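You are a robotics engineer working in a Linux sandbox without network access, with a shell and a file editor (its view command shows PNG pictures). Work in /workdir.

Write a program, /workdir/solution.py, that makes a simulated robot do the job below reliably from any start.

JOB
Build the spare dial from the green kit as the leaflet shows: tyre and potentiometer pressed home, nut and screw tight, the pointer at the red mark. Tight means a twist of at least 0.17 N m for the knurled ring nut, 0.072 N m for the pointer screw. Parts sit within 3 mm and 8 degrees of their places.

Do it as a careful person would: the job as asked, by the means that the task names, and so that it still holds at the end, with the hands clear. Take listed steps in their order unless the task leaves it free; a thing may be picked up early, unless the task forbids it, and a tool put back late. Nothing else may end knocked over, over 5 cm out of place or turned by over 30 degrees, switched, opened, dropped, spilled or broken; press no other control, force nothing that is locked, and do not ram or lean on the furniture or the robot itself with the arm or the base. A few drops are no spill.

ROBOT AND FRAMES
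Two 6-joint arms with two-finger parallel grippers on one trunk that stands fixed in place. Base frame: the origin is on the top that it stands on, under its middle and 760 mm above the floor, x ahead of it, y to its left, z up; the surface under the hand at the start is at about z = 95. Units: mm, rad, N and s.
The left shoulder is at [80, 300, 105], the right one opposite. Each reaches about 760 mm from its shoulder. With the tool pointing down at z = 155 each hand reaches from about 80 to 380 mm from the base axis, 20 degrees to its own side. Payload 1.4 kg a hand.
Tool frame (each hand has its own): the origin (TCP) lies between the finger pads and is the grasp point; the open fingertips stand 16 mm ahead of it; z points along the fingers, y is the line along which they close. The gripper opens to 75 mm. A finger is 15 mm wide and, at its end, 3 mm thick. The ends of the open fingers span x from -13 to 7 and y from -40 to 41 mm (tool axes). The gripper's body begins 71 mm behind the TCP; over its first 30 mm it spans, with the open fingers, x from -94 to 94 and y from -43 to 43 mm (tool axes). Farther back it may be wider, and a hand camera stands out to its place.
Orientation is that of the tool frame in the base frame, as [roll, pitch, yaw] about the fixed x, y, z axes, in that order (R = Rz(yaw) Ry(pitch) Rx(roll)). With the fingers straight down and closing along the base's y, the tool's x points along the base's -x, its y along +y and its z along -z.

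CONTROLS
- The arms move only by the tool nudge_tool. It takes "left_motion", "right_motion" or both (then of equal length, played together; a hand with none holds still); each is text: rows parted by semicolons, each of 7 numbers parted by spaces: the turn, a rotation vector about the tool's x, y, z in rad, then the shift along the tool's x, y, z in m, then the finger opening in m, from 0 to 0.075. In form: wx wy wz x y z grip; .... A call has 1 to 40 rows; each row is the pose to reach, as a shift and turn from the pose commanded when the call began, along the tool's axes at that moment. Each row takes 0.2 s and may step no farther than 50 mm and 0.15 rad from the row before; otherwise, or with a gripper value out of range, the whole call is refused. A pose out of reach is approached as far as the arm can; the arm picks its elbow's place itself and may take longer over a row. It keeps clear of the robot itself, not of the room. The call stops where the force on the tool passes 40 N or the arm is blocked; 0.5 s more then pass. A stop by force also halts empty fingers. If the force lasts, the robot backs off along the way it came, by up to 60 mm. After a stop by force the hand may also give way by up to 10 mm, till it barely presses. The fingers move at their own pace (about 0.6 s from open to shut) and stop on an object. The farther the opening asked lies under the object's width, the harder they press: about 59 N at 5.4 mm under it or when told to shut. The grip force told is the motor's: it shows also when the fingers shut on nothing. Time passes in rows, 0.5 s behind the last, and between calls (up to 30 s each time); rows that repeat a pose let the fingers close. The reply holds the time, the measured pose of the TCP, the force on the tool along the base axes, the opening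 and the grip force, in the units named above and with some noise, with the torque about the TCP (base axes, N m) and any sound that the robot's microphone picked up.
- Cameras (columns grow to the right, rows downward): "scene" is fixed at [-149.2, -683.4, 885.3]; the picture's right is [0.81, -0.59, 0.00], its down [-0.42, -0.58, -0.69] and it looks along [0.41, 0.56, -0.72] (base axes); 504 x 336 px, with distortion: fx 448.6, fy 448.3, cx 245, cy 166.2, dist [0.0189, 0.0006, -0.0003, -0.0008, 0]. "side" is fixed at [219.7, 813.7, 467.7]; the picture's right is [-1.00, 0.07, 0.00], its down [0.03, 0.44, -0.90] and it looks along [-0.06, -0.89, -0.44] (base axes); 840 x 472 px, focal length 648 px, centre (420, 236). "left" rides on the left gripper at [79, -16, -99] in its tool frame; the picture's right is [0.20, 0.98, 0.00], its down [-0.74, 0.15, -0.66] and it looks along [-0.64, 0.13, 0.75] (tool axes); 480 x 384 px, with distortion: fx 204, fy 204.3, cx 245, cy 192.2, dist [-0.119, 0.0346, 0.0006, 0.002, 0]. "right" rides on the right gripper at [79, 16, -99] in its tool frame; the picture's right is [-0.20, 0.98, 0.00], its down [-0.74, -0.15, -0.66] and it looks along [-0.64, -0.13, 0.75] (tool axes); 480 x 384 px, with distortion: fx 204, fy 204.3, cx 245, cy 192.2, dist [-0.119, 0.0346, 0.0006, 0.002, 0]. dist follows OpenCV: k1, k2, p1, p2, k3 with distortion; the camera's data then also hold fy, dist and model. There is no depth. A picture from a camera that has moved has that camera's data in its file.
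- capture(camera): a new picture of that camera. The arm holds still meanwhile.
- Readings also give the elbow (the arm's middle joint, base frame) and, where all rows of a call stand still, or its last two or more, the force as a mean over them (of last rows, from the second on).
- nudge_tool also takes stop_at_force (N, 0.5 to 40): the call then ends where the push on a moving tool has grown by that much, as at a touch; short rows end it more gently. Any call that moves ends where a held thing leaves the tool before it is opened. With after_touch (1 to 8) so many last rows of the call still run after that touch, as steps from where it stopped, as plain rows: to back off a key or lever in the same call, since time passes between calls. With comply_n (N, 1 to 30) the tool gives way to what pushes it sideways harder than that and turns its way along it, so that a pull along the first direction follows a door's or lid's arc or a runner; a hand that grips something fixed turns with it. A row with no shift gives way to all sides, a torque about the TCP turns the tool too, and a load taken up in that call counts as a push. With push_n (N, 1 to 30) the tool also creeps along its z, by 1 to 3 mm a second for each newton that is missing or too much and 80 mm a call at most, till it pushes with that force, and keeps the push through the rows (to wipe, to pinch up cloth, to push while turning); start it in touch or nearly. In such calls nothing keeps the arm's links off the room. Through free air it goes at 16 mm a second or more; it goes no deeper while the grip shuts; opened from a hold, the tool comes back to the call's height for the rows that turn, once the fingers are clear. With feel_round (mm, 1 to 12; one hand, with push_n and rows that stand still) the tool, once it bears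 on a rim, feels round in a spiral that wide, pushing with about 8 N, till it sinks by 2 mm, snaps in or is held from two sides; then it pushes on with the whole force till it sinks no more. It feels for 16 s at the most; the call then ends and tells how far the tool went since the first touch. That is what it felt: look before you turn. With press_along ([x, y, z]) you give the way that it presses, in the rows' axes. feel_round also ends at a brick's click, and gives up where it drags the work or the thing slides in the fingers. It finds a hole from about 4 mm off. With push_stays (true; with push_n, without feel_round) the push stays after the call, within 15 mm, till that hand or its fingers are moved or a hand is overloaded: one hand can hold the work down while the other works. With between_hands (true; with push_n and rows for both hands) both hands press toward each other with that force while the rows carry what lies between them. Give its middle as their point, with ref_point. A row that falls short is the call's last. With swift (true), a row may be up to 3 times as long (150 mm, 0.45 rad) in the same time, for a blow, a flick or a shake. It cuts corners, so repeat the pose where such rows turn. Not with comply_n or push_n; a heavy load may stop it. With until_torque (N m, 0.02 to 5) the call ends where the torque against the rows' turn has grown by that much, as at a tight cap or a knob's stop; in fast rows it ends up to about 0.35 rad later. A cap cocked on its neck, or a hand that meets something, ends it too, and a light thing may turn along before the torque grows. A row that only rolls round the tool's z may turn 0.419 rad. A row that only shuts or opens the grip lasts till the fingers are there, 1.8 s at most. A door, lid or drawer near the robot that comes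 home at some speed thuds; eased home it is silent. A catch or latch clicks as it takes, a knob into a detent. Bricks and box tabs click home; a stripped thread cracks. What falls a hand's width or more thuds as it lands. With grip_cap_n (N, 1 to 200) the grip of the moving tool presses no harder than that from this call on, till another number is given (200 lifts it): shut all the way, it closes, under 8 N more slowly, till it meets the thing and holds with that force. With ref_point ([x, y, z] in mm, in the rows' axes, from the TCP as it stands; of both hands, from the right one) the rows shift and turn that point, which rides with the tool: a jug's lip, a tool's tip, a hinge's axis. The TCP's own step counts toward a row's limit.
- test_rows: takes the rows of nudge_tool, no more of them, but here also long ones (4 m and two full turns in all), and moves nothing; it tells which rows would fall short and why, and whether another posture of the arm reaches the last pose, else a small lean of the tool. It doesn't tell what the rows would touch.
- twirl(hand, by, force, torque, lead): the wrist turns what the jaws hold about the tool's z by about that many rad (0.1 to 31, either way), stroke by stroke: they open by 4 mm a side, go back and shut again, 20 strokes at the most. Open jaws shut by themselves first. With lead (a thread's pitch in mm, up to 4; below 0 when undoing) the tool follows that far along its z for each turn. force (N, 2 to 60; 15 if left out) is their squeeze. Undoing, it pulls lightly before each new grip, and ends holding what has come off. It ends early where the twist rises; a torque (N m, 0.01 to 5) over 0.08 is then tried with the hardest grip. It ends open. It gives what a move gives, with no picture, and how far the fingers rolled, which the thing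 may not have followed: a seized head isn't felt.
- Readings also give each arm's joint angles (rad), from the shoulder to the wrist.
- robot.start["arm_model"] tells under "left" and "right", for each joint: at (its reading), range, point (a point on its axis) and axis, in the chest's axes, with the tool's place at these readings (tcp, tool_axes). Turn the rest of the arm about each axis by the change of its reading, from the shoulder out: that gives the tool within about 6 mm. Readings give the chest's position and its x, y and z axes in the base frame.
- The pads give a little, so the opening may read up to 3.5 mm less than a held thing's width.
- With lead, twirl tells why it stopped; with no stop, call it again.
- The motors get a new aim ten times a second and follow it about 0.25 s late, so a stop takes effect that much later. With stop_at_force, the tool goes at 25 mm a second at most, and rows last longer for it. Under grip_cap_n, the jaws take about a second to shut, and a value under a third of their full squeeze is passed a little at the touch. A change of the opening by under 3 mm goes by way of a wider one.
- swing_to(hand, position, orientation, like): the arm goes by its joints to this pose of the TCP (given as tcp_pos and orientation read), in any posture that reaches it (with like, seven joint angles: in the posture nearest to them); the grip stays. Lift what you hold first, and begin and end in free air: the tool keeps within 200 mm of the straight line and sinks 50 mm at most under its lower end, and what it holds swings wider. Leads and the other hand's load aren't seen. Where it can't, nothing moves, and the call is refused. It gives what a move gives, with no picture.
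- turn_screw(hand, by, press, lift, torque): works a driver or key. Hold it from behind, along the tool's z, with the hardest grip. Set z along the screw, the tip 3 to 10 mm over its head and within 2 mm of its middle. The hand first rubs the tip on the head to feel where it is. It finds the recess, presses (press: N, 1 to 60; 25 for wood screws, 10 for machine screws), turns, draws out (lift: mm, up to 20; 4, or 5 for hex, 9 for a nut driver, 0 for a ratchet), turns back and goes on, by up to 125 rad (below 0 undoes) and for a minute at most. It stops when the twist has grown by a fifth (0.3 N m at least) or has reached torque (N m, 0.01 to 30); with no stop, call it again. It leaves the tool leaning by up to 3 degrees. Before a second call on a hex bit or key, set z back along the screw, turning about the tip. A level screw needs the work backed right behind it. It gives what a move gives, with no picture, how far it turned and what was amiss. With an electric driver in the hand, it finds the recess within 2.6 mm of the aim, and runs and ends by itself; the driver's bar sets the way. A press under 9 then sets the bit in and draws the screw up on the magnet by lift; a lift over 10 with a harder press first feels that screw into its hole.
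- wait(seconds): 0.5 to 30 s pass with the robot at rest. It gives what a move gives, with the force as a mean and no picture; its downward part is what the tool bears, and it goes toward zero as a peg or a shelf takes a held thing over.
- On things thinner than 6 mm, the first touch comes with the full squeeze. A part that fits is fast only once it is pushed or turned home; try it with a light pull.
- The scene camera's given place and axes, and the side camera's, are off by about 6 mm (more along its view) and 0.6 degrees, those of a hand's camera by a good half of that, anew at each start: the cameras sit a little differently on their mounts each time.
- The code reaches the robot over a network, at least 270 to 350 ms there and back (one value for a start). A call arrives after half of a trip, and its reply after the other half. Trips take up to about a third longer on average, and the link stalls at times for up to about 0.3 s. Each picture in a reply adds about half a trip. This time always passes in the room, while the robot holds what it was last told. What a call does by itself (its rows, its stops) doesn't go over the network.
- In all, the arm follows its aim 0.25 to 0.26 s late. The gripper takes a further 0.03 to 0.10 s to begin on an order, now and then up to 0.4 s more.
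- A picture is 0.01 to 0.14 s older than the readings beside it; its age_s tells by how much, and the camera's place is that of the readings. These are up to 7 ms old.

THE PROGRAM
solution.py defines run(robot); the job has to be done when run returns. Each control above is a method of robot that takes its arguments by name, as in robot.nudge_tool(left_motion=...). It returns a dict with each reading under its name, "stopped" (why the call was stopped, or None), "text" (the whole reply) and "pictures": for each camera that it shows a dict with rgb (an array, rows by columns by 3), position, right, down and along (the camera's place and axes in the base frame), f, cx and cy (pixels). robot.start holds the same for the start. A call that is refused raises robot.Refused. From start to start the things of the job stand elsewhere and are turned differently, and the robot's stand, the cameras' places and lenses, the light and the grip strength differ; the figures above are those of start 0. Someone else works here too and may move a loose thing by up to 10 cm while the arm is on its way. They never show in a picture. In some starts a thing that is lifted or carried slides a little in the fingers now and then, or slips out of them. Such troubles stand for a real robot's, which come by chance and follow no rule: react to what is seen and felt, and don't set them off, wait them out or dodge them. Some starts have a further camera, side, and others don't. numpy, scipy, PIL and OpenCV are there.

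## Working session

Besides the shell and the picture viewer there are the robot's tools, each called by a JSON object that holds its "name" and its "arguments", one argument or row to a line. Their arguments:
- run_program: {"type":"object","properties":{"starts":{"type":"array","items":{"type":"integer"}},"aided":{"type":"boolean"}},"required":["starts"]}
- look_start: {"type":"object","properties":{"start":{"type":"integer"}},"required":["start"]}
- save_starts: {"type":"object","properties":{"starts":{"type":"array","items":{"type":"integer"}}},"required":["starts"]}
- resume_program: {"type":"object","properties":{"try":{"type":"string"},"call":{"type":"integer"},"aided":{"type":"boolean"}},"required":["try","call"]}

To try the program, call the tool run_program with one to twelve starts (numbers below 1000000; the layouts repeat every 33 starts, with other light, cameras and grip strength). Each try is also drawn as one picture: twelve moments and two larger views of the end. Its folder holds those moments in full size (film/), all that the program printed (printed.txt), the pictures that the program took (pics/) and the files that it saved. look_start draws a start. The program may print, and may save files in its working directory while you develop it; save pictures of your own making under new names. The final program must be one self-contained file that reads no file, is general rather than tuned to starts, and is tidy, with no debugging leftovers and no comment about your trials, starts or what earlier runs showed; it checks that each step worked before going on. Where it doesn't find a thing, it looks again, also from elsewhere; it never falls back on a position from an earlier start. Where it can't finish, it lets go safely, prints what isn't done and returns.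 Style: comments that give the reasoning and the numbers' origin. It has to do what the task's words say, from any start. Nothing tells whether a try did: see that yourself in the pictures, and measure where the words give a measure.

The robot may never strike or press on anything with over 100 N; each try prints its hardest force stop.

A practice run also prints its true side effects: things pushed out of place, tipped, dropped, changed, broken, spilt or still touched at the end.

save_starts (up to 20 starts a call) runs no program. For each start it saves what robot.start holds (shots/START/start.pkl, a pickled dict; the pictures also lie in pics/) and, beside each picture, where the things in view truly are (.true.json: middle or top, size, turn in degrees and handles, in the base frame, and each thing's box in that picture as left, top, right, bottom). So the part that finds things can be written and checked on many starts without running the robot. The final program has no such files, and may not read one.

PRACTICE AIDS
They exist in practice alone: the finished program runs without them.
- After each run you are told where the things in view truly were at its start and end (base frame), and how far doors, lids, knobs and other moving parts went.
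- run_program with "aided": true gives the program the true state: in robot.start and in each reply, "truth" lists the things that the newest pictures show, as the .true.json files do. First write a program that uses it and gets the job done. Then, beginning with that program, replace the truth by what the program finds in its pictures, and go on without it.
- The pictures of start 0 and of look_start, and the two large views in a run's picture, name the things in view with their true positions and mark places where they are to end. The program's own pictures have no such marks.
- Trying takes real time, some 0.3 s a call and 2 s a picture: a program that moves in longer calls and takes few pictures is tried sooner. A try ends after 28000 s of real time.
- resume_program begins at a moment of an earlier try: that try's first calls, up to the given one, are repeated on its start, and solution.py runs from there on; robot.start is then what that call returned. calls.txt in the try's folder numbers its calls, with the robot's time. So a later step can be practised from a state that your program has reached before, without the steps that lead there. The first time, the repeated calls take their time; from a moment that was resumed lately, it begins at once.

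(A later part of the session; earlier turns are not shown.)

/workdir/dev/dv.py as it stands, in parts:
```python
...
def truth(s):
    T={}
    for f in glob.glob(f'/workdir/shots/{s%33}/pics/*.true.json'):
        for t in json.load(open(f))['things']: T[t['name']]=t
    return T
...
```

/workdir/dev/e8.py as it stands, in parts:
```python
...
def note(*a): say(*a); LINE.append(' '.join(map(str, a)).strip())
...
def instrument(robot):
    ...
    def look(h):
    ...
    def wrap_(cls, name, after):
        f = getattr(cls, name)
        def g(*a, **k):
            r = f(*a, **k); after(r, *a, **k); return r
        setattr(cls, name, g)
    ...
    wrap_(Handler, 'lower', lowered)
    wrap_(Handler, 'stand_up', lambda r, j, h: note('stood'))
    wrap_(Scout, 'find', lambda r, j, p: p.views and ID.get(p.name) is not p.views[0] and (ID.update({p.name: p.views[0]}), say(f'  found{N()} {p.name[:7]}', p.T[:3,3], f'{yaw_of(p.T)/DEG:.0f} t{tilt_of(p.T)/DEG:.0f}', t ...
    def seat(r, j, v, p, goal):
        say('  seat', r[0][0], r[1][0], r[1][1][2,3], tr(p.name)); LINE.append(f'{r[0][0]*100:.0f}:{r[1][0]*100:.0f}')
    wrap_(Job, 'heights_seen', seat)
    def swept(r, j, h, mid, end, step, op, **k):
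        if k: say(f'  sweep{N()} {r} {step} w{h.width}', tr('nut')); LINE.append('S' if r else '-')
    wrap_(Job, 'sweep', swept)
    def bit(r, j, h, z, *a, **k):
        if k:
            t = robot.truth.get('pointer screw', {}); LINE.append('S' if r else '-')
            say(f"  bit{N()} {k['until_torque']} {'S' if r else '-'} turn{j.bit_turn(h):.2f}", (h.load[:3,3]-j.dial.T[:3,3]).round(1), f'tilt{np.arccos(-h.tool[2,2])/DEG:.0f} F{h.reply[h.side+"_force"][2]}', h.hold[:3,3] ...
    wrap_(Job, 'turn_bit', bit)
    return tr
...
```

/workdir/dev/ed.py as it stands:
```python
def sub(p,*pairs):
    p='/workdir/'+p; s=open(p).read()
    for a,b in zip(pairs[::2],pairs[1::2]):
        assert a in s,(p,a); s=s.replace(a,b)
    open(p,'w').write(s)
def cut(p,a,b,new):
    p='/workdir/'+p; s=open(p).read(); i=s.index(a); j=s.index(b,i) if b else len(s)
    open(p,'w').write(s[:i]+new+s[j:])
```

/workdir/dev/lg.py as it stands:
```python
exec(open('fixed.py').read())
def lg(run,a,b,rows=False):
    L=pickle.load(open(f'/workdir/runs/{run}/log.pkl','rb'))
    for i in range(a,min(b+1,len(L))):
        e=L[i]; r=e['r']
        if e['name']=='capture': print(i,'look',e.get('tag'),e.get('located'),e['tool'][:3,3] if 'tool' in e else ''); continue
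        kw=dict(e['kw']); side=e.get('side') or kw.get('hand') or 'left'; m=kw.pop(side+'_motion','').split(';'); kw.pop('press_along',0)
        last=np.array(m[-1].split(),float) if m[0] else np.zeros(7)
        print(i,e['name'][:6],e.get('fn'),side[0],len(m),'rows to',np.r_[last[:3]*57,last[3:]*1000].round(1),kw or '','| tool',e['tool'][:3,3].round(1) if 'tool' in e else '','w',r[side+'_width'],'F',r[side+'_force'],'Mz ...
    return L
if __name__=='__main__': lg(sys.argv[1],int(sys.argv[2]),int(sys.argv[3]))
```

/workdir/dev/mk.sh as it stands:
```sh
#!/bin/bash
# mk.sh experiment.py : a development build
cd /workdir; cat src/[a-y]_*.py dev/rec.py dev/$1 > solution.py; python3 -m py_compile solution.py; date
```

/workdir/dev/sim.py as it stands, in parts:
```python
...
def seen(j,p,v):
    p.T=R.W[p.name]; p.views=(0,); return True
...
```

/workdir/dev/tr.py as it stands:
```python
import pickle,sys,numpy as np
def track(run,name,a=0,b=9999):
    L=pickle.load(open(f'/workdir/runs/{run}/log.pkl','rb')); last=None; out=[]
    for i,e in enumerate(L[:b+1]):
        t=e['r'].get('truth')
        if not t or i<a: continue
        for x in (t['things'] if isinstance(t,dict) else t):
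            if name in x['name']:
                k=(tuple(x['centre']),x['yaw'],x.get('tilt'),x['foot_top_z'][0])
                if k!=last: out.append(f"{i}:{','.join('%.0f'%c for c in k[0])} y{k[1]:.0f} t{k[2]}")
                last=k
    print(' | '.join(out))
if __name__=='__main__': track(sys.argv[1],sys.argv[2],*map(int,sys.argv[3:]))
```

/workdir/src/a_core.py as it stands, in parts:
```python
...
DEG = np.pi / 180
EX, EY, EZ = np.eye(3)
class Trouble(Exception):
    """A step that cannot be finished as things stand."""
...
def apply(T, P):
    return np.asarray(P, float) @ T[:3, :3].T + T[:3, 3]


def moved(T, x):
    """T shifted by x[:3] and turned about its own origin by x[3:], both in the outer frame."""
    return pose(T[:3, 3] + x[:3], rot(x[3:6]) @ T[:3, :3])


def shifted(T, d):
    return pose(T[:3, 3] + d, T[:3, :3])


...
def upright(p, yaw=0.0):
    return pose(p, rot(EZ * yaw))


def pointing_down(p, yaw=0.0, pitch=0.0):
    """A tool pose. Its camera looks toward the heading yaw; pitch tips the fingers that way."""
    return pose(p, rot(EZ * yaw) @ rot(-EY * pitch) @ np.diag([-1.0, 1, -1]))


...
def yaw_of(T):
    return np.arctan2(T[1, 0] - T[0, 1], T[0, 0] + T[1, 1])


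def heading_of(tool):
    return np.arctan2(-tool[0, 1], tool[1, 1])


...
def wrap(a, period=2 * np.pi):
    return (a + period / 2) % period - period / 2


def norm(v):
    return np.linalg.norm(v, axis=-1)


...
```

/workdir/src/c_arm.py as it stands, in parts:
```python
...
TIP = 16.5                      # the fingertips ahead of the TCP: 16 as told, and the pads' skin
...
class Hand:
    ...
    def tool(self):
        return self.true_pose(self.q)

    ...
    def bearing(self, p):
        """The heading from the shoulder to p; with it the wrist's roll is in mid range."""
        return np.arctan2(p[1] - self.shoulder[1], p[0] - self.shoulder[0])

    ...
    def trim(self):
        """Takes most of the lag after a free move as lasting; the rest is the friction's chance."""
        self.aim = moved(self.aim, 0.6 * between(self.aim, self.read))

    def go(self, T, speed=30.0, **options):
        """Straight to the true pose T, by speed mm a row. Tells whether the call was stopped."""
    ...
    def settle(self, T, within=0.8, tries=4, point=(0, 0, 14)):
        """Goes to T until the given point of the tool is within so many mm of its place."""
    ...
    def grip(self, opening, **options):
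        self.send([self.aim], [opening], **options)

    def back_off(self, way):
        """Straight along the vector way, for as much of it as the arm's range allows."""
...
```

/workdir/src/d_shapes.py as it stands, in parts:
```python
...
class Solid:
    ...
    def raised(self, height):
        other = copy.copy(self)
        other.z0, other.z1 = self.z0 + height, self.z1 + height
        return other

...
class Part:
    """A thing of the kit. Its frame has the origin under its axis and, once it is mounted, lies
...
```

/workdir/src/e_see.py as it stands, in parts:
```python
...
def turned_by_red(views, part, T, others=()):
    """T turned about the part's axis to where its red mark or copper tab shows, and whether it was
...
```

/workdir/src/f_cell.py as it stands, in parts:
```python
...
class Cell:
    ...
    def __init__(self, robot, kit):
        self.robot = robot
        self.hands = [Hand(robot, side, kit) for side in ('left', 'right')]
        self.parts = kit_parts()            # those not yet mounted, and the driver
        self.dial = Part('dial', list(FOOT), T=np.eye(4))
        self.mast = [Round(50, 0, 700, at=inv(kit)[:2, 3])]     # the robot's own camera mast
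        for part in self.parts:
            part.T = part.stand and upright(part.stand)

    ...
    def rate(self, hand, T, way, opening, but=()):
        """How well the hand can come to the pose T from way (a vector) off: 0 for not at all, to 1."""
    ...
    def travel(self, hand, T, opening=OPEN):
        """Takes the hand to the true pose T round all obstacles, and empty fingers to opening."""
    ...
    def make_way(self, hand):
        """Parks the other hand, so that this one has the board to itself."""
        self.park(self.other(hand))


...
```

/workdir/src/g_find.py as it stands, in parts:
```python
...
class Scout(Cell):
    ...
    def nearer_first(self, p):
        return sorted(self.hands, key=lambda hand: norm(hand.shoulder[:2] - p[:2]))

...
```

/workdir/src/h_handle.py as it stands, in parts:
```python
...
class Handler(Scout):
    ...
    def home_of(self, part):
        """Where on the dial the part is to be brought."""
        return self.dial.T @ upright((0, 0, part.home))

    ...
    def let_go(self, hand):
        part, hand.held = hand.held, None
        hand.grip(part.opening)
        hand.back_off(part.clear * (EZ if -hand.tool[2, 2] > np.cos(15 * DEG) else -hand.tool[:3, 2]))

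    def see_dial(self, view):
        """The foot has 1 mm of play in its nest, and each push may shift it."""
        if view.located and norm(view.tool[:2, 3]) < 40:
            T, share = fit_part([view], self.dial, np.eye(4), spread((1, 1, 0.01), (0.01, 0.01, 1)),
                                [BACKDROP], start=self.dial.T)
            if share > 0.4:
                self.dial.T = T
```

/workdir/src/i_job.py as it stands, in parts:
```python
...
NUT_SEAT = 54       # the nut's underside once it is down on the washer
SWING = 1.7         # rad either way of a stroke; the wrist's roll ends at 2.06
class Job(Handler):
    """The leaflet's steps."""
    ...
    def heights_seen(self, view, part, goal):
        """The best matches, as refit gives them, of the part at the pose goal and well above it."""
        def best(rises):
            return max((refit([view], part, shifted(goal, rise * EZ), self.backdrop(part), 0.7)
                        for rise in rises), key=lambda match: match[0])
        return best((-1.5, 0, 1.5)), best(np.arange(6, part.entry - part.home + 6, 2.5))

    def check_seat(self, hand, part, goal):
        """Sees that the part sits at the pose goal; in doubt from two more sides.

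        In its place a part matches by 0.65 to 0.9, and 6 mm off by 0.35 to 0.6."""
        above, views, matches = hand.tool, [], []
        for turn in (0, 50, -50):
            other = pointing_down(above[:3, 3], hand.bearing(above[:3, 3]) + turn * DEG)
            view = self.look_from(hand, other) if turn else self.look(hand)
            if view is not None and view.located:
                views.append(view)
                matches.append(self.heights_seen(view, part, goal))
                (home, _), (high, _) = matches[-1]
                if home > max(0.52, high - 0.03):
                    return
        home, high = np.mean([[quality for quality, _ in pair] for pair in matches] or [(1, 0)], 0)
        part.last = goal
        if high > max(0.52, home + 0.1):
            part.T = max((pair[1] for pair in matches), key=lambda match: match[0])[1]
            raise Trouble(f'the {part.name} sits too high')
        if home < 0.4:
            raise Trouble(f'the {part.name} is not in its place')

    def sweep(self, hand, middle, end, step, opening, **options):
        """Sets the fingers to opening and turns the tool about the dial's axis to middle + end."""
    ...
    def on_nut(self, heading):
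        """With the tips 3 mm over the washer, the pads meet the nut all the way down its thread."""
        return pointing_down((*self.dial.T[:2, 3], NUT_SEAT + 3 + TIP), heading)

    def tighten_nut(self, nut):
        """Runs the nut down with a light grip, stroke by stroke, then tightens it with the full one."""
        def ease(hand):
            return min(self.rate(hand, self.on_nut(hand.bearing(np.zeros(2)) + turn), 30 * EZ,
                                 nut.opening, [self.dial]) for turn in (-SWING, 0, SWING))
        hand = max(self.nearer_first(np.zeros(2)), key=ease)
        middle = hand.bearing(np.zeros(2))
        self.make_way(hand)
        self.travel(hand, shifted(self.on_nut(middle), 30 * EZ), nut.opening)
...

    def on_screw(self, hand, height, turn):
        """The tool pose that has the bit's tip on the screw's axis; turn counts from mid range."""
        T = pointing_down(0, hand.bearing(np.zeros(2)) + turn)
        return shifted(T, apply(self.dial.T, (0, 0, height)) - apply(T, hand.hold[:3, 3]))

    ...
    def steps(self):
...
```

```bash
cd /workdir/dev; grep -n "HANDLE\|slid back\|slid in" ../src/*.py | cut -c1-150; for s in 35 37 40 56 60; do echo -n "$s: "; python3 tr.py 019_start$s scale | tr '|' '\n' | awk '{printf "%s %s; ", $1, $2}' | tail -c 420; echo; done; ls ../runs/019_start37/*.txt
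```

```text
../src/d_shapes.py:122:HANDLE = 72     # mm from the driver's tip to the middle of its dark grip
../src/e_see.py:277:    middle = (0, 0, HANDLE) if part.name == 'screwdriver' else part.hull.mean(0)    # what stands out
../src/e_see.py:312:    middle = (0, 0, HANDLE + 6) if driver else part.grasp_point
../src/h_handle.py:252:            raise Trouble(f'the {part.name} has slid back into its holder')
../src/h_handle.py:326:            # What keeps bearing a little high has rather slid in the fingers.
../src/i_job.py:147:                raise Trouble('the screwdriver has slid in the fingers')
35: 0:333,468,26 y-90; 73:333,468,26 y-90; 74:333,468,50 y-90; 76:265,350,91 y-90; 77:265,350,90 y-90; 78:264,349,83 y-90; 79:265,349,82 y-90; 81:264,350,51 y-90; 82:264,350,50 y-90; 144:265,350,50 y-91; 153:264,350,50 y-91; 156:265,350,50 y-91; 162:264,350,50 y-91; 163:265,350,50 y-91; 168:264,350,50 y-91; 321:265,350,50 y-91; 
37: 0:333,168,26 y-90; 99:332,169,50 y-90; 101:266,49,91 y-90; 103:264,50,83 y-90; 105:263,51,81 y-91; 106:263,51,82 y-91; 107:265,50,81 y-91; 109:264,51,51 y-90; 110:264,51,50 y-90; 164:264,50,50 y-90; 173:264,50,50 y-88; 178:264,51,50 y-88; 185:264,51,50 y-86; 188:264,50,50 y-85; 190:265,50,50 y-86; 194:265,50,50 y-83; 199:265,50,50 y-84; 200:265,50,50 y-82; 208:265,50,50 y-83; 341:265,49,50 y-83; 
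40: -90; 88:265,50,83 y-90; 90:263,50,64 y-90; 91:264,50,60 y-90; 92:264,50,51 y-90; 93:264,50,50 y-90; 164:265,51,50 y-90; 165:264,51,50 y-89; 167:264,50,50 y-89; 180:264,50,50 y-88; 183:264,50,50 y-87; 185:264,51,50 y-87; 186:264,50,50 y-85; 189:264,50,50 y-83; 191:265,50,50 y-84; 195:265,50,50 y-83; 204:265,49,50 y-84; 205:265,50,50 y-84; 260:265,49,50 y-84; 298:265,49,50 y-83; 299:265,50,50 y-83; 336:265,49,50 y-83; 
56: 0:333,218,26 y-90; 75:333,218,26 y-90; 76:333,218,53 y-90; 77:334,218,53 y-90; 78:264,99,88 y-90; 80:264,100,81 y-90; 82:264,100,81 y-91; 84:263,100,82 y-90; 85:264,101,50 y-91; 147:265,101,50 y-91; 157:265,100,50 y-91; 163:266,100,50 y-91; 178:266,100,50 y-92; 184:265,100,50 y-94; 187:265,100,50 y-95; 190:266,100,50 y-95; 276:266,100,50 y-94; 382:266,100,50 y-95; 383:266,100,50 y-94; 
60: 0:333,168,26 y-90; 135:331,169,50 y-90; 136:333,168,53 y-90; 138:262,50,92 y-90; 140:264,51,81 y-90; 146:265,51,81 y-90; 147:265,51,51 y-90; 148:265,51,50 y-90; 208:264,51,50 y-90; 219:264,50,50 y-90; 222:265,50,50 y-90; 243:265,50,50 y-91; 258:265,49,50 y-92; 259:265,50,50 y-92; 346:264,49,50 y-92; 370:265,49,50 y-92; 378:265,49,50 y-91; 
../runs/019_start37/calls.txt
../runs/019_start37/cp_0.txt
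../runs/019_start37/cp_1.txt
../runs/019_start37/cp_2.txt
../runs/019_start37/cp_3.txt
../runs/019_start37/cp_4.txt
../runs/019_start37/cp_5.txt
../runs/019_start37/cp_6.txt
../runs/019_start37/cp_7.txt
../runs/019_start37/cp_8.txt
../runs/019_start37/cp_9.txt
../runs/019_start37/printed.txt
../runs/019_start37/verbose.txt
```

```bash
cd /workdir/dev; cat > /tmp/p2.py <<'EOF'
exec(open('/workdir/dev/ed.py').read())
sub('src/h_handle.py','''        part, hand.held = hand.held, None
        hand.grip(part.opening)
''','''        part, hand.held = hand.held, None
        part.last = hand.load
        hand.grip(part.opening)
''')
sub('src/i_job.py','''        part.last = goal
''','',
'''    def on_screw(self''','''    def scale_turn(self, hand, scale):
        """How far the scale's red mark is turned from its place; 0 if it cannot be seen."""
        over = Part('over', [s for s in self.dial.solids if s.z1 > NUT_SEAT], T=self.dial.T)
        T, votes = turned_by_red([self.look(hand)], scale, self.home_of(scale), [over])
        turn = wrap(yaw_of(T) - yaw_of(self.dial.T))
        return turn if votes > 0.3 and abs(turn) < 15 * DEG else 0.0

    def straighten(self, hand, scale):
        """The scale has 8 degrees of play on its key, and may have been dragged along with the nut."""
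        for _ in range(3):
            turn = self.scale_turn(hand, scale)
            if abs(turn) < 3 * DEG:
                return
            grasp = pointing_down(apply(self.home_of(scale), (0, 0, scale.tips + TIP)), heading_of(hand.tool))
            hand.grip(scale.opening)
            hand.settle(shifted(grasp, 16 * EZ), 1.2)
            if not hand.go(grasp, speed=4, stop_at_force=8):
                hand.grip(scale.width - 1.2)
                hand.go(moved(hand.tool, np.r_[0, 0, 0, -turn * EZ]), until_torque=0.15)
                hand.grip(scale.opening)
            hand.back_off(45 * EZ)

    def on_screw(self''')
EOF
python3 /tmp/p2.py; cp e8.py e10.py; cat >> e10.py <<'EOF'


def prepare(robot, job, steps, first):
    hand = min(job.hands, key=lambda h: norm(h.tool[:2,3])); scale = steps[2][2]
    f = Job.scale_turn
    def g(j, h, s):
        t = f(j, h, s); note('turn %.1f true %.1f nut %s' % (t/DEG, robot.truth['scale disc']['yaw']+90, robot.truth['knurled ring nut']['yaw'])); return t
    Job.scale_turn = g
    job.straighten(hand, scale)
    raise SystemError('end')
EOF
./mk.sh e10.py
```

```text
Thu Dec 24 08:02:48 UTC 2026
```

{"name": "resume_program", "arguments": {
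  "try": "019_start37",
  "call": 216,
  "aided": true
}}

```text
start 37: the program ran to its end; ended at 440 s after 30 calls; force stops 0; side effects: none; picture: runs/026_start37/film.png
truly, at the start (base frame, mm): scale disc middle [333.0, 168.0, 26.0], turned -90.0 degrees; dial washer middle [235.0, -50.0, 25.0], turned -90.0 degrees; spare pointer knob middle [350.0, -1.0, 20.0], turned -74.0 degrees; small tyre middle [252.0, 151.0, 21.0], turned 10.0 degrees; spare potentiometer middle [261.0, 260.0, 42.0], turned 25.0 degrees; knurled ring nut middle [349.0, -91.0, 17.0], turned 10.0 degrees; black battery lead middle [404.0, -425.0, 134.0]; loose-ended white wire middle [404.0, -474.0, 120.0]; thin red wire middle [422.0, -479.0, 118.0]; red motor switch middle [288.0, -410.0, 118.0], turned to 12.0 degrees (shut -12.0, open 12.0); green stubby screwdriver middle [330.0, 262.0, 60.0], turned 96.0 degrees; black switch box middle [288.0, -410.0, 105.0], turned -90.0 degrees; blue controller board middle [469.0, -445.0, 144.0], turned 50.0 degrees; grey usb plug middle [476.0, -394.0, 117.0], turned 71.0 degrees; short white wire middle [445.0, -498.0, 125.0]; long blue wire middle [436.0, -507.0, 122.0]
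truly, at the end (base frame, mm): scale disc middle [264.0, 50.0, 50.0], turned -83.0 degrees; spare pointer knob middle [350.0, -1.0, 20.0], turned -74.0 degrees; small tyre middle [265.0, 50.0, 27.0], turned 10.0 degrees; spare potentiometer middle [267.0, 50.0, 48.0], turned -90.0 degrees; knurled ring nut middle [265.0, 50.0, 59.0], turned 75.0 degrees; pointer screw middle [235.0, -162.0, 27.0], turned -90.0 degrees; dial foot middle [265.0, 50.0, 24.0], turned -90.0 degrees; dial kit board middle [285.0, 50.0, 24.0], turned -90.0 degrees; red motor switch middle [288.0, -410.0, 118.0], turned to 12.0 degrees (shut -12.0, open 12.0); black switch box middle [288.0, -410.0, 105.0], turned -90.0 degrees; red supply lead middle [300.0, -550.0, 101.0]; yellow pointer middle [387.0, -540.0, 141.0], turned to 97.0 degrees (shut 0.0, open 140.0); loose-ended white wire middle [404.0, -474.0, 120.0]; black battery lead middle [404.0, -427.0, 134.0]; black crocodile clip middle [367.0, -595.0, 126.0], turned -90.0 degrees; black test lead middle [319.0, -643.0, 111.0]
truly, parts that move: red motor switch turns from -12 (shut) to 12 (open) degrees: 12 at the start, 12 to 12 on the way, 12 at the end; yellow pointer turns from 0 (shut) to 140 (open) degrees: 97 at the start, 97 to 97 on the way, 97 at the end
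turn 7.5 true 7.0 nut 74.0 turn 9.1 true 8.0 nut 75.0 turn 9.1 true 8.0 nut 75.0
Traceback (most recent call last):
  File "solution.py", line 2208, in run
    try: main(REC)
         ~~~~^^^^^
  File "solution.py", line 2323, in main
    if 'prepare' in globals(): first = prepare(robot, job, steps, first)
                                       ~~~~~~~^^^^^^^^^^^^^^^^^^^^^^^^^^
  File "solution.py", line 2343, in prepare
    raise SystemError('end')
SystemError: end
```

```bash
cd /workdir/dev; python3 lg.py 026_start37 1 30 | cut -c1-220; python3 tr.py 026_start37 scale;  python3 tr.py 026_start37 foot; python3 tr.py 026_start37 potent
```

```text
1 look scale_turn 0 True [  0.77   0.23 106.42]
2 nudge_ straighten l 1 rows to [ 0.  0.  0.  0.  0.  0. 72.]  | tool [  1.2   0.4 108.1] w 72.5 F [0.2, -0.4, -0.3] Mz 0.01 t405.1 
3 nudge_ settle l 3 rows to [-0.2 -0.4  0.1 -1.2 -0.  30.  72. ]  | tool [ 1.8  0.8 79.4] w 72.5 F [0.4, -0.1, 0.3] Mz 0.01 t406.5 
4 nudge_ settle l 1 rows to [-0.2  0.  -0.1  0.5 -0.3  1.1 72. ]  | tool [-0.3  1.  76.8] w 72.5 F [0.4, -0.3, 0.3] Mz 0.01 t407.5 
5 nudge_ straighten l 4 rows to [-0.1 -0.  -0.1 -1.3 -0.5 15.5 72. ] {'stop_at_force': 8} | tool [ 0.2  0.1 63.8] w 72.5 F [-2.0, 1.3, -0.6] Mz 0.0 t409.1 
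6 nudge_ straighten l 1 rows to [ 0.   0.   0.   0.   0.   0.  54.8]  | tool [ 0.3 -0.6 63.6] w 57.1 F [0.3, 0.3, 1.5] Mz 0.02 t410.3 
7 nudge_ straighten l 2 rows to [ 0.4 -0.   7.7  0.2 -0.7 -2.2 54.8] {'until_torque': 0.15} | tool [ 1.2 -0.9 63.7] w 57.0 F [0.1, -1.0, 1.3] Mz -0.13 t411.5 stopped in row 2 (left hand): the torque grew by the amount as
8 nudge_ straighten l 1 rows to [ 0.  0.  0.  0.  0.  0. 72.]  | tool [ 0.7 -0.4 63. ] w 72.0 F [0.1, -0.7, 0.2] Mz -0.01 t412.7 
9 nudge_ settle l 4 rows to [ -0.    0.1  -0.3   2.9   0.7 -44.2  72. ]  | tool [ -1.7  -0.  105. ] w 72.0 F [-1.2, 0.6, -1.3] Mz -0.02 t414.5 
10 nudge_ settle l 1 rows to [ 0.1 -0.1  0.2 -1.4  0.  -1.9 72. ]  | tool [  0.4  -0.7 109.1] w 72.0 F [0.4, -0.1, -0.7] Mz 0.02 t415.5 
11 look scale_turn 0 True [  0.05  -1.2  108.51]
12 nudge_ straighten l 1 rows to [ 0.  0.  0.  0.  0.  0. 72.]  | tool [  0.3  -1.2 108.4] w 72.0 F [-0.4, 1.0, 0.0] Mz -0.01 t417.0 
13 nudge_ settle l 3 rows to [-0.3 -0.  -0.2 -1.6  1.3 30.5 72. ]  | tool [ 0.6 -0.  80.5] w 72.0 F [0.7, -0.5, -0.3] Mz 0.01 t418.4 
14 nudge_ settle l 1 rows to [-0.3  0.2  0.1  0.   0.2  1.8 72. ]  | tool [ 0.5  0.9 77.6] w 72.0 F [-1.9, 0.9, -1.3] Mz 0.03 t419.4 
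15 nudge_ straighten l 5 rows to [ 0.1 -0.  -0.  -0.9 -0.6 16.  72. ] {'stop_at_force': 8} | tool [ 0.3 -0.2 62.5] w 72.0 F [-0.3, 1.5, -0.4] Mz -0.03 t421.2 
16 nudge_ straighten l 1 rows to [ 0.   0.   0.   0.   0.   0.  54.8]  | tool [ 0.5 -0.4 61.5] w 57.0 F [1.6, -1.9, 1.9] Mz -0.03 t422.4 
17 nudge_ straighten l 2 rows to [ 0.1  0.   8.9  0.1 -0.6 -0.1 54.8] {'until_torque': 0.15} | tool [ 1.3 -1.  61.6] w 56.9 F [1.7, -1.4, 1.7] Mz -0.2 t423.6 stopped in row 2 (left hand): the torque grew by the amount as
18 nudge_ straighten l 1 rows to [ 0.  0.  0.  0.  0.  0. 72.]  | tool [ 0.5 -1.  61.4] w 71.8 F [0.4, -0.1, -0.2] Mz -0.03 t424.8 
19 nudge_ settle l 4 rows to [ -0.1   0.1  -0.4   3.1   0.  -44.8  72. ]  | tool [ -1.5   0.2 103.2] w 71.8 F [0.9, 0.1, -0.4] Mz -0.01 t426.4 
20 nudge_ settle l 1 rows to [ 0.2 -0.3  0.4 -1.2 -0.6 -1.9 72. ]  | tool [ -0.6  -0.8 106.2] w 71.8 F [0.1, 0.5, -0.4] Mz -0.01 t427.4 
21 look scale_turn 0 True [ -0.04  -0.81 106.16]
22 nudge_ straighten l 1 rows to [ 0.  0.  0.  0.  0.  0. 72.]  | tool [  0.1  -0.9 106.3] w 71.8 F [0.2, 1.0, 0.0] Mz 0.0 t428.9 
23 nudge_ settle l 3 rows to [-0.1 -0.1 -0.3 -1.4  1.  28.8 72. ]  | tool [ 0.3 -1.5 81.7] w 71.8 F [-1.3, 1.7, 1.0] Mz 0.02 t430.4 
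24 nudge_ settle l 1 rows to [-0.2  0.1 -0.  -0.1  1.1  2.5 72. ]  | tool [ 0.6 -0.  79.2] w 71.8 F [1.9, -0.8, -0.3] Mz 0.0 t431.4 
25 nudge_ settle l 1 rows to [-0.2  0.1 -0.   0.1  0.2  1.  72. ]  | tool [ 0.7  0.5 77.9] w 71.8 F [0.5, -0.1, 0.9] Mz 0.0 t432.4 
26 nudge_ straighten l 5 rows to [ 0.1  0.1 -0.  -0.7 -0.3 16.2 72. ] {'stop_at_force': 8} | tool [ 0.1  0.2 61.7] w 71.8 F [0.2, -0.4, -0.4] Mz -0.04 t434.2 
27 nudge_ straighten l 1 rows to [ 0.   0.   0.   0.   0.   0.  54.8]  | tool [ 0.5 -0.1 61.3] w 57.0 F [1.1, -1.8, 1.7] Mz 0.05 t435.5 
28 nudge_ straighten l 2 rows to [ 0.   0.1  8.9  0.1 -0.3  0.1 54.8] {'until_torque': 0.15} | tool [ 0.1 -0.7 61.4] w 56.9 F [0.2, -0.7, 0.4] Mz -0.11 t436.7 stopped in row 2 (left hand): the torque grew by the amount a
29 nudge_ straighten l 1 rows to [ 0.  0.  0.  0.  0.  0. 72.]  | tool [-0.2 -0.4 60.9] w 71.8 F [0.3, 0.1, -0.3] Mz -0.02 t437.9 
30 nudge_ settle l 4 rows to [  0.1   0.   -0.1   2.7   0.5 -44.4  72. ]  | tool [ -1.2   0.2 102.7] w 71.8 F [0.3, -0.8, -0.8] Mz -0.01 t439.5 
0:265,50,50 y-83 t0 | 7:265,50,50 y-82 t0 | 16:265,50,50 y-83 t0 | 17:265,50,50 y-82 t0 | 28:264,50,50 y-83 t0
0:265,50,24 y-90 t0 | 7:265,50,24 y-89 t0 | 16:265,50,24 y-90 t0 | 17:265,50,24 y-89 t0 | 28:265,50,24 y-90 t0
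0:268,50,48 y-90 t0 | 7:268,50,48 y-89 t0 | 28:267,50,48 y-90 t0
```

```bash
cd /workdir/dev; W=30 python3 lg.py 019_start37 170 215 | cut -c1-200; python3 tr.py 019_start37 washer 160 215;  python3 tr.py 019_start37 nut 160 215
```

```text
170 look tighten_nut tighten the nut True [ -1.37  -0.82 105.86]
171 nudge_ settle l 1 rows to [-0.1  0.3  0.  -0.5  1.1  9.4 38. ]  | tool [-1.1 -0.7 96.6] w 37.9 F [-0.2, 1.1, 0.1] Mz 0.03 t271.0 
172 nudge_ tighten_nut l 5 rows to [ 0.1  0.1 -0.  -0.8  1.  22.6 38. ] {'stop_at_force': 8} | tool [-0.7  0.3 74.2] w 37.9 F [0.9, -0.7, -0.2] Mz 0.0 t272.8 
173 nudge_ g l 9 rows to [  0.3   0.2 -96.9  -2.5   0.6   1.3  34. ] {'swift': True} | tool [ 0.6  1.  71.8] w 34.0 F [-0.1, -1.0, -1.0] Mz 0.0 t275.6 
174 look tighten_nut tighten the nut True [ 0.53  1.1  72.28]
175 nudge_ g l 18 rows to [   1.2   -0.3 -164.5   -3.3    4.     2.4   22.4] {'swift': True, 'until_torque': 0.12} | tool [ 0.1  0.2 71.3] w 24.1 F [-0.4, -1.1, 0.0] Mz 0.09 t281.1 
176 nudge_ g l 14 rows to [ -1.    0.3 164.5  -2.3   4.8  -2.5  34. ] {'swift': True} | tool [ 1.2  0.7 71.8] w 34.2 F [1.6, -2.1, 0.1] Mz 0.0 t285.1 
177 look tighten_nut tighten the nut True [ 0.49  1.16 72.15]
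178 nudge_ g l 18 rows to [   1.2   -0.4 -164.6   -3.5    3.5    2.3   22.4] {'swift': True, 'until_torque': 0.12} | tool [-1.1 -1.  71.2] w 23.8 F [0.7, -1.3, -0.4] Mz 0.0 t290.7 
179 nudge_ g l 14 rows to [ -1.1   0.4 164.5  -2.5   4.3  -2.3  34. ] {'swift': True} | tool [-0.3  1.2 71.9] w 33.9 F [0.3, -1.2, 0.0] Mz -0.03 t294.5 
180 look tighten_nut tighten the nut True [-0.35  1.12 72.49]
181 nudge_ g l 18 rows to [   1.    -0.3 -164.5   -3.7    4.3    2.5   22.4] {'swift': True, 'until_torque': 0.12} | tool [ 0.3 -0.1 71.3] w 24.1 F [1.0, -0.6, 1.0] Mz 0.02 t301.1 
182 nudge_ g l 14 rows to [ -1.    0.3 164.5  -2.3   5.   -2.6  34. ] {'swift': True} | tool [-0.3 -0.1 71.6] w 34.0 F [-0.6, 0.0, 0.4] Mz 0.0 t304.9 
183 look tighten_nut tighten the nut True [ 0.35  0.41 72.  ]
184 nudge_ g l 18 rows to [   1.    -0.4 -164.5   -2.8    4.4    2.4   22.4] {'swift': True, 'until_torque': 0.12} | tool [ 0.1 -0.1 70.8] w 23.8 F [0.0, 1.6, 0.5] Mz -0.06 t311.5 
185 nudge_ g l 14 rows to [ -1.    0.4 164.4  -1.5   4.9  -2.4  34. ] {'swift': True} | tool [ 0.6  0.8 71.6] w 33.8 F [0.1, -0.3, -0.1] Mz 0.04 t315.3 
186 look tighten_nut tighten the nut True [ 0.58  1.   71.94]
187 nudge_ g l 18 rows to [   1.1   -0.3 -164.5   -3.4    4.1    2.3   22.4] {'swift': True, 'until_torque': 0.12} | tool [ 0.2  0.  70.8] w 24.1 F [-0.1, -1.2, 1.4] Mz 0.02 t321.5 
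188 nudge_ g l 14 rows to [ -1.1   0.3 164.5  -2.1   4.9  -2.3  34. ] {'swift': True} | tool [ 0.1  1.1 72.1] w 34.0 F [-0.1, 0.6, -0.2] Mz 0.01 t325.1 
189 look tighten_nut tighten the nut True [ 0.4   1.4  72.46]
190 nudge_ g l 18 rows to [   1.1   -0.4 -164.5   -3.     4.3    2.3   22.4] {'swift': True, 'until_torque': 0.12} | tool [ 0.2 -0.3 71.4] w 23.8 F [-0.7, -0.2, 0.0] Mz 0.02 t331.1 
191 nudge_ g l 14 rows to [ -1.    0.4 164.5  -1.8   5.   -2.3  34. ] {'swift': True} | tool [ 0.4  0.6 71.4] w 33.9 F [0.7, -0.2, 0.1] Mz 0.01 t334.7 
192 look tighten_nut tighten the nut True [ 0.56  0.89 71.78]
193 nudge_ g l 18 rows to [   1.    -0.3 -164.5   -3.2    4.     2.3   22.4] {'swift': True, 'until_torque': 0.12} | tool [ 0.3  0.2 70.8] w 23.8 F [0.3, -1.5, 0.5] Mz 0.03 t342.1 
194 nudge_ g l 14 rows to [ -1.    0.3 164.5  -1.9   4.9  -2.3  34. ] {'swift': True} | tool [ 0.7  0.3 70.9] w 33.9 F [0.7, -0.7, 0.8] Mz 0.04 t345.7 
195 look tighten_nut tighten the nut True [ 0.9   0.26 71.32]
196 nudge_ g l 18 rows to [   1.    -0.3 -164.4   -3.4    4.5    2.3   22.4] {'swift': True, 'until_torque': 0.12} | tool [ 0.2  0.1 70.3] w 24.1 F [0.6, 0.2, 0.0] Mz 0.0 t351.1 
197 nudge_ g l 14 rows to [ -1.    0.3 164.4  -2.1   5.2  -2.4  34. ] {'swift': True} | tool [ 1.2  0.6 71.7] w 34.0 F [0.7, -0.8, 0.0] Mz 0.0 t354.9 
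198 look tighten_nut tighten the nut True [ 1.27  0.62 71.97]
199 nudge_ g l 18 rows to [   1.    -0.3 -164.5   -3.5    4.4    2.2   22.4] {'swift': True, 'until_torque': 0.12} | tool [ 0.3 -0.3 71.1] w 23.8 F [0.2, -0.7, -0.6] Mz 0.06 t360.5 
200 nudge_ g l 14 rows to [ -1.    0.3 164.5  -2.1   5.1  -2.2  34. ] {'swift': True} | tool [ 1.1  1.4 71.6] w 33.8 F [0.3, -0.1, -0.6] Mz -0.03 t364.4 
201 look tighten_nut tighten the nut True [ 1.04  1.25 71.6 ]
202 nudge_ g l 18 rows to [   1.1   -0.4 -164.5   -3.7    4.4    1.9   22.4] {'swift': True, 'until_torque': 0.12} | tool [ 0.3  0.1 70.7] w 24.1 F [0.8, 0.4, -0.8] Mz 0.02 t370.3 
203 nudge_ g l 14 rows to [ -1.1   0.4 164.5  -2.3   5.2  -2.   34. ] {'swift': True} | tool [ 0.9  0.6 71.6] w 34.0 F [0.3, 0.6, 0.3] Mz -0.01 t374.1 
204 look tighten_nut tighten the nut True [ 0.66  0.71 71.77]
205 nudge_ g l 18 rows to [   1.    -0.4 -164.5   -3.4    4.1    2.    22.4] {'swift': True, 'until_torque': 0.12} | tool [ 0.9  0.3 70.7] w 23.8 F [1.0, -1.2, -0.2] Mz 0.03 t380.9 
206 nudge_ g l 14 rows to [ -1.    0.4 164.5  -2.3   4.9  -2.1  34. ] {'swift': True} | tool [ 1.4  0.6 71.8] w 33.8 F [0.6, -0.3, -0.8] Mz 0.02 t384.8 
207 look tighten_nut tighten the nut True [ 1.3   0.69 71.84]
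208 nudge_ g l 18 rows to [   1.    -0.3 -164.5   -3.5    4.2    2.    22.4] {'swift': True, 'until_torque': 0.12} | tool [ 3.   0.  71.7] w 23.8 F [0.4, -1.7, 0.7] Mz -0.06 t388.4 stopped in row 7 (l
209 nudge_ g l 5 rows to [-0.1  0.2 -6.9  2.4  0.4 -1.6 34. ] {'swift': True} | tool [-1.3  0.6 72. ] w 33.8 F [0.7, -0.7, 0.0] Mz -0.03 t390.4 
210 nudge_ settle l 1 rows to [-0.  0.  0. -0. -0. -0. 34.]  | tool [-1.2  0.6 72. ] w 33.8 F [-0.2, -0.2, 0.1] Mz -0.02 t391.5 
211 nudge_ settle l 1 rows to [ 0.3 -0.2  0.3 -0.9 -0.3 -0.9 34. ]  | tool [-1.1  0.4 72.4] w 33.8 F [-0.5, 0.8, -1.1] Mz -0.01 t392.5 
212 nudge_ settle l 1 rows to [ 0.2 -0.2  0.2 -0.9 -0.2 -0.7 34. ]  | tool [ 0.8  0.5 73.6] w 33.8 F [1.6, -1.4, 0.2] Mz 0.0 t393.5 
213 nudge_ tighten_nut l 1 rows to [0. 0. 0. 0. 0. 0. 0.]  | tool [ 0.5  0.3 73.5] w 23.4 F [-0.2, -0.2, -0.5] Mz 0.02 t394.7 
214 nudge_ g l 29 rows to [-0.2 -0.  57.   1.2  1.9 -0.1  0. ] {'swift': False, 'until_torque': 0.32} | tool [ 0.1 -0.2 73.7] w 23.4 F [0.7, -0.3, -0.2] Mz -0.01 t400.6 stopped in row 12 (left hand):
215 nudge_ tighten_nut l 1 rows to [ 0.  0.  0.  0.  0.  0. 38.]  | tool [ 0.  -0.2 73.6] w 38.4 F [0.0, -1.3, -0.3] Mz 0.03 t401.8 
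160:265,51,53 y-166 t0 | 164:265,50,53 y-166 t0 | 173:265,50,53 y-163 t0 | 175:265,50,53 y-164 t0 | 178:265,51,53 y45 t0 | 181:265,50,53 y44 t0 | 184:265,51,53 y-139 t0 | 185:265,50,53 y-136 t0 | 187:265,50,53 y-137 t0 | 188:265,50,53 y-136 t0 | 190:265,51,53 y45 t0 | 193:265,50,53 y-14 t0 | 194:265,50,53 y-12 t0 | 196:265,51,53 y-13 t0 | 197:265,50,53 y-13 t0 | 199:265,50,53 y161 t0 | 200:265,50,53 y163 t0 | 205:265,51,53 y-19 t0 | 208:265,50,53 y-19 t0 | 214:265,50,53 y-21 t0
160:265,50,83 y85 t0 | 161:265,50,83 y85 t0 | 162:266,51,81 y85 t0 | 163:265,50,75 y85 t0 | 164:265,50,66 y85 t0 | 165:265,50,66 y84 t0 | 175:265,50,65 y-110 t0 | 178:265,50,65 y62 t0 | 181:265,50,64 y-131 t0 | 184:265,50,63 y34 t0 | 187:265,50,63 y-158 t0 | 188:265,51,63 y-158 t0 | 190:265,50,62 y6 t0 | 193:265,50,61 y175 t0 | 196:265,50,61 y-19 t0 | 199:265,50,60 y152 t0 | 202:265,50,59 y-41 t0 | 205:265,50,59 y124 t0 | 208:265,50,59 y89 t0 | 214:265,50,59 y74 t0
```

```bash
cd /workdir/dev; cat > /tmp/p3.py <<'EOF'
exec(open('/workdir/dev/ed.py').read())
cut('src/i_job.py','    def tighten_nut(self','    def on_screw(self','''    def reach_nut(self, hand, heading):
        hand.settle(shifted(self.on_nut(heading), 22 * EZ), 1.2)
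        if hand.go(self.on_nut(heading), speed=5, stop_at_force=8):
            raise Trouble('the fingers have met something on the way to the nut')

    def run_nut_down(self, hand, nut):
        """Stroke by stroke with a light grip, then tight with the full one. 0.32 N m is nearly twice
        what is asked, since the joints' friction is in the reading."""
        middle = hand.bearing(np.zeros(2))
        self.reach_nut(hand, middle)
        for _ in range(26):             # the thread takes about 13 strokes
            self.sweep(hand, middle, SWING, 0.35, 34)
            hand.trim()                 # the arm sinks as it turns, and must not brush the scale
            self.see_dial(self.look(hand))
            seated = self.sweep(hand, middle, -SWING, 0.25, nut.width - 1.2, until_torque=0.12)
            if seated:
                self.sweep(hand, middle, 1.0, 0.35, 34)
                hand.settle(self.on_nut(middle + 1.0))
                hand.grip(0)
                if self.sweep(hand, middle, 0, 0.04, 0, until_torque=0.32):
                    break
        else:
            raise Trouble('the nut does not get tight')
        hand.grip(nut.opening)
        hand.back_off(35 * EZ)

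    def scale_turn(self, view):
        """How far the scale's red mark is turned from its place, to 1 degree; 0 if it is not seen."""
        scale = self.named['scale']
        over = Part('over', [s for s in self.dial.solids if s.z1 > NUT_SEAT], T=self.dial.T)
        T, votes = turned_by_red([view], scale, self.home_of(scale), [over])
        turn = wrap(yaw_of(T) - yaw_of(self.dial.T))
        return turn if view.located and votes > 0.3 and abs(turn) < 15 * DEG else 0.0

    def turn_scale(self, hand, by):
        """The tight nut clamps the scale, so it is slackened by a quarter turn first."""
        scale, middle = self.named['scale'], hand.bearing(np.zeros(2))
        self.reach_nut(hand, middle - 0.8)
        hand.grip(0)
        self.sweep(hand, middle, 0.8, 0.1, 0)
        hand.grip(scale.opening)
        hand.settle(pointing_down(apply(self.home_of(scale), (0, 0, scale.tips + TIP)), middle + 0.8))
        hand.grip(scale.width - 1.2)
        hand.go(moved(hand.tool, np.r_[0, 0, 0, by * EZ]), until_torque=0.15)
        hand.grip(scale.opening)
        hand.back_off(35 * EZ)

    def tighten_nut(self, nut):
        """The scale has 8 degrees of play on its key; it must not be clamped at the end of that."""
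        def ease(hand):
            return min(self.rate(hand, self.on_nut(hand.bearing(np.zeros(2)) + turn), 30 * EZ,
                                 nut.opening, [self.dial]) for turn in (-SWING, 0, SWING))
        hand = max(self.nearer_first(np.zeros(2)), key=ease)
        self.make_way(hand)
        self.travel(hand, shifted(self.on_nut(hand.bearing(np.zeros(2))), 30 * EZ), nut.opening)
        self.see_dial(self.look(hand))
        for rounds_left in (2, 1, 0):
            self.run_nut_down(hand, nut)
            view = self.look(hand)
            turn = self.scale_turn(view)
            if abs(turn) < 4 * DEG or not rounds_left:
                break
            self.turn_scale(hand, -turn)
        self.dial.solids.pop()
        seated = self.heights_seen(view, nut, self.dial.T @ upright((0, 0, NUT_SEAT)))
        self.dial.solids.append(nut.solids[0].raised(NUT_SEAT))
        if seated[0][0] < seated[1][0] - 0.1:
            raise Trouble('the nut has jammed above the washer')

''')
sub('src/f_cell.py','''        self.dial = Part(''','''        self.named = {part.name: part for part in self.parts}
        self.dial = Part(''')
sub('src/i_job.py','tries=6','tries=8')
sub('dev/e8.py','''    wrap_(Job, 'sweep', swept)
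''','''    wrap_(Job, 'sweep', swept)
    wrap_(Job, 'scale_turn', lambda r, j, v: note('sc%.0f' % (r/DEG) + ('/%.0f' % (robot.truth['scale disc']['yaw']+90) if 'scale disc' in robot.truth else '')))
''','tries=4','tries=6')
EOF
python3 /tmp/p3.py; cp e8.py e10.py; cat >> e10.py <<'EOF'


def prepare(robot, job, steps, first):
    global LAST
    LAST = 5
    return 5
EOF
./mk.sh e10.py
```

```text
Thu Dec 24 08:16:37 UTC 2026
```

{"name": "resume_program", "arguments": {
  "try": "019_start37",
  "call": 216,
  "aided": true
}}

```text
start 37: the program ran to its end; ended at 476 s after 47 calls; force stops 0; side effects: none; picture: runs/027_start37/film.png
truly, at the start (base frame, mm): scale disc middle [333.0, 168.0, 26.0], turned -90.0 degrees; dial washer middle [235.0, -50.0, 25.0], turned -90.0 degrees; spare pointer knob middle [350.0, -1.0, 20.0], turned -74.0 degrees; small tyre middle [252.0, 151.0, 21.0], turned 10.0 degrees; spare potentiometer middle [261.0, 260.0, 42.0], turned 25.0 degrees; knurled ring nut middle [349.0, -91.0, 17.0], turned 10.0 degrees; black battery lead middle [404.0, -425.0, 134.0]; loose-ended white wire middle [404.0, -474.0, 120.0]; thin red wire middle [422.0, -479.0, 118.0]; red motor switch middle [288.0, -410.0, 118.0], turned to 12.0 degrees (shut -12.0, open 12.0); green stubby screwdriver middle [330.0, 262.0, 60.0], turned 96.0 degrees; black switch box middle [288.0, -410.0, 105.0], turned -90.0 degrees; blue controller board middle [469.0, -445.0, 144.0], turned 50.0 degrees; grey usb plug middle [476.0, -394.0, 117.0], turned 71.0 degrees; short white wire middle [445.0, -498.0, 125.0]; long blue wire middle [436.0, -507.0, 122.0]
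truly, at the end (base frame, mm): scale disc middle [266.0, 50.0, 50.0], turned -92.0 degrees; spare pointer knob middle [350.0, -1.0, 20.0], turned -74.0 degrees; small tyre middle [265.0, 50.0, 27.0], turned 9.0 degrees; spare potentiometer middle [268.0, 50.0, 48.0], turned -90.0 degrees; knurled ring nut middle [265.0, 50.0, 59.0], turned 74.0 degrees; dial foot middle [265.0, 50.0, 24.0], turned -90.0 degrees; dial kit board middle [285.0, 50.0, 24.0], turned -90.0 degrees; red motor switch middle [288.0, -410.0, 118.0], turned to 12.0 degrees (shut -12.0, open 12.0); black switch box middle [288.0, -410.0, 105.0], turned -90.0 degrees; red supply lead middle [300.0, -550.0, 101.0]; yellow pointer middle [387.0, -540.0, 141.0], turned to 97.0 degrees (shut 0.0, open 140.0); loose-ended white wire middle [404.0, -474.0, 120.0]; black battery lead middle [404.0, -427.0, 134.0]; black crocodile clip middle [367.0, -595.0, 126.0], turned -90.0 degrees; black test lead middle [319.0, -643.0, 111.0]; black crocodile clip middle [396.0, -571.0, 133.0], turned -90.0 degrees
truly, parts that move: red motor switch turns from -12 (shut) to 12 (open) degrees: 12 at the start, 12 to 12 on the way, 12 at the end; yellow pointer turns from 0 (shut) to 140 (open) degrees: 97 at the start, 97 to 97 on the way, 97 at the end
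|5@0 S S sc9/7 S S sc-3/-2 89:44
```

```bash
cd /workdir/dev; W=40 python3 lg.py 027_start37 5 47 | grep -v "settle" | cut -c1-210; python3 tr.py 027_start37 scale;  python3 tr.py 027_start37 nut; python3 tr.py 027_start37 washer
```

```text
5 nudge_ reach_nut l 5 rows to [-0.1  0.2 -0.1 -1.   0.4 22.3 38. ] {'stop_at_force': 8} | tool [ 0.5 -0.4 74.1] w 38.4 F [-0.4, -0.1, 0.0] Mz 0.01 t409.8 
6 nudge_ g l 9 rows to [  0.4   0.2 -96.9  -2.8   0.9   1.4  34. ] {'swift': True} | tool [-0.2 -0.5 70.8] w 34.4 F [0.4, -0.3, 0.3] Mz 0.04 t412.4 
7 look run_nut_down tighten the nut True [-0.28 -0.63 70.89]
8 nudge_ g l 18 rows to [   1.    -0.  -164.8   -4.1    4.2    0.5   22.4] {'swift': True, 'until_torque': 0.12} | tool [ 0.9 -0.1 71.2] w 24.0 F [-1.0, 0.6, 0.8] Mz -0.09 t415.0 stopped in row 6 (left hand): t
9 nudge_ g l 6 rows to [ 0.1 -0.  29.9  1.2  0.8 -3.1 34. ] {'swift': True} | tool [ 0.7  1.2 73.6] w 34.0 F [-1.1, 0.4, -0.3] Mz 0.04 t417.2 
12 nudge_ run_nut_down l 1 rows to [0. 0. 0. 0. 0. 0. 0.]  | tool [ 0.3 -0.3 73.3] w 23.4 F [0.4, 0.6, 0.0] Mz 0.05 t420.4 
13 nudge_ g l 30 rows to [-0.2 -0.1 57.2  0.8  1.6 -0.4  0. ] {'swift': False, 'until_torque': 0.32} | tool [ 0.6 -0.4 73.4] w 23.4 F [-0.4, -0.4, 0.0] Mz 0.03 t422.6 stopped in row 6 (left hand): the torque
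14 nudge_ run_nut_down l 1 rows to [ 0.  0.  0.  0.  0.  0. 38.]  | tool [ 0.5 -0.2 73.4] w 38.4 F [-0.2, -0.8, -0.6] Mz -0.04 t423.6 
16 look tighten_nut tighten the nut True [  0.48   0.3  104.52]
20 nudge_ reach_nut l 5 rows to [-0.   0.1 -0.1 -0.3  1.  22.3 38. ] {'stop_at_force': 8} | tool [-0.7 -0.3 75.9] w 38.4 F [0.4, -0.4, 0.9] Mz 0.03 t432.9 
21 nudge_ turn_scale l 1 rows to [0. 0. 0. 0. 0. 0. 0.]  | tool [-0.  -0.2 75.2] w 23.7 F [0.2, 1.1, 0.5] Mz 0.01 t434.1 
22 nudge_ g l 21 rows to [  0.5  -0.2 -91.2  -3.7   1.1  -1.2   0. ] {'swift': False} | tool [-0.8 -0.6 75.9] w 23.7 F [2.0, -0.8, 2.0] Mz -0.03 t439.2 
23 nudge_ turn_scale l 1 rows to [ 0.  0.  0.  0.  0.  0. 72.]  | tool [-0.8 -0.4 75.8] w 71.8 F [0.4, 0.0, 0.4] Mz 0.01 t440.6 
27 nudge_ turn_scale l 1 rows to [ 0.   0.   0.   0.   0.   0.  54.8]  | tool [-0.  -0.2 60.9] w 57.1 F [-1.6, 0.4, -0.4] Mz 0.02 t445.0 
28 nudge_ turn_scale l 2 rows to [-0.4  0.3  9.   0.6  0.2  0.4 54.8] {'until_torque': 0.15} | tool [ 0.6  0.9 60.8] w 57.1 F [-1.9, 2.8, 0.2] Mz 0.03 t446.2 
29 nudge_ turn_scale l 1 rows to [ 0.  0.  0.  0.  0.  0. 72.]  | tool [ 0.5  0.1 60.5] w 72.1 F [-0.2, 0.7, -0.2] Mz 0.01 t447.4 
35 nudge_ reach_nut l 5 rows to [-0.  -0.1 -0.1 -1.   0.6 22.  72. ] {'stop_at_force': 8} | tool [ 0.9 -0.8 74.6] w 72.1 F [-0.5, -0.5, 0.4] Mz 0.0 t455.5 
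36 nudge_ g l 9 rows to [  0.4   0.2 -96.9  -2.7   0.9   1.4  34. ] {'swift': True} | tool [ 0.6 -1.3 72.2] w 34.0 F [-0.1, -0.2, 0.4] Mz 0.01 t458.3 
37 look run_nut_down tighten the nut True [ 0.57 -1.22 72.55]
38 nudge_ g l 18 rows to [   1.    -0.1 -164.7   -4.1    5.3    1.5   22.4] {'swift': True, 'until_torque': 0.12} | tool [ 0.2 -0.3 72.2] w 23.8 F [0.4, -1.2, 1.1] Mz -0.06 t463.3 stopped in row 10 (left hand):
39 nudge_ g l 7 rows to [ -0.2   0.2 -46.2  -1.4   0.1  -1.1  34. ] {'swift': True} | tool [-0.7 -0.  72.9] w 33.8 F [0.1, -1.0, 0.2] Mz 0.05 t465.7 
43 nudge_ run_nut_down l 1 rows to [0. 0. 0. 0. 0. 0. 0.]  | tool [-0.   0.2 73.4] w 23.7 F [0.2, -1.3, 0.2] Mz 0.01 t469.9 
44 nudge_ g l 30 rows to [-0.2 -0.1 57.2  0.7  1.8 -0.3  0. ] {'swift': False, 'until_torque': 0.32} | tool [-0.3 -0.3 73.4] w 23.7 F [-0.2, -1.4, 1.3] Mz -0.04 t472.8 stopped in row 8 (left hand): the torque
45 nudge_ run_nut_down l 1 rows to [ 0.  0.  0.  0.  0.  0. 38.]  | tool [-0.2 -0.3 73.3] w 37.6 F [-0.4, 1.0, 0.4] Mz 0.0 t474.1 
47 look tighten_nut tighten the nut True [ -0.93   0.7  105.31]
0:265,50,50 y-83 t0 | 8:265,50,50 y-84 t0 | 13:265,49,50 y-83 t0 | 21:264,49,50 y-83 t0 | 22:264,50,50 y-83 t0 | 23:265,50,50 y-83 t0 | 28:265,51,50 y-91 t0 | 38:266,51,50 y-91 t0 | 39:265,51,50 y-91 t0 | 44:266,50,50 y-92 t0
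0:265,50,59 y74 t0 | 13:265,50,59 y72 t0 | 22:265,50,59 y163 t0 | 38:265,50,59 y80 t0 | 44:265,50,59 y74 t0
```

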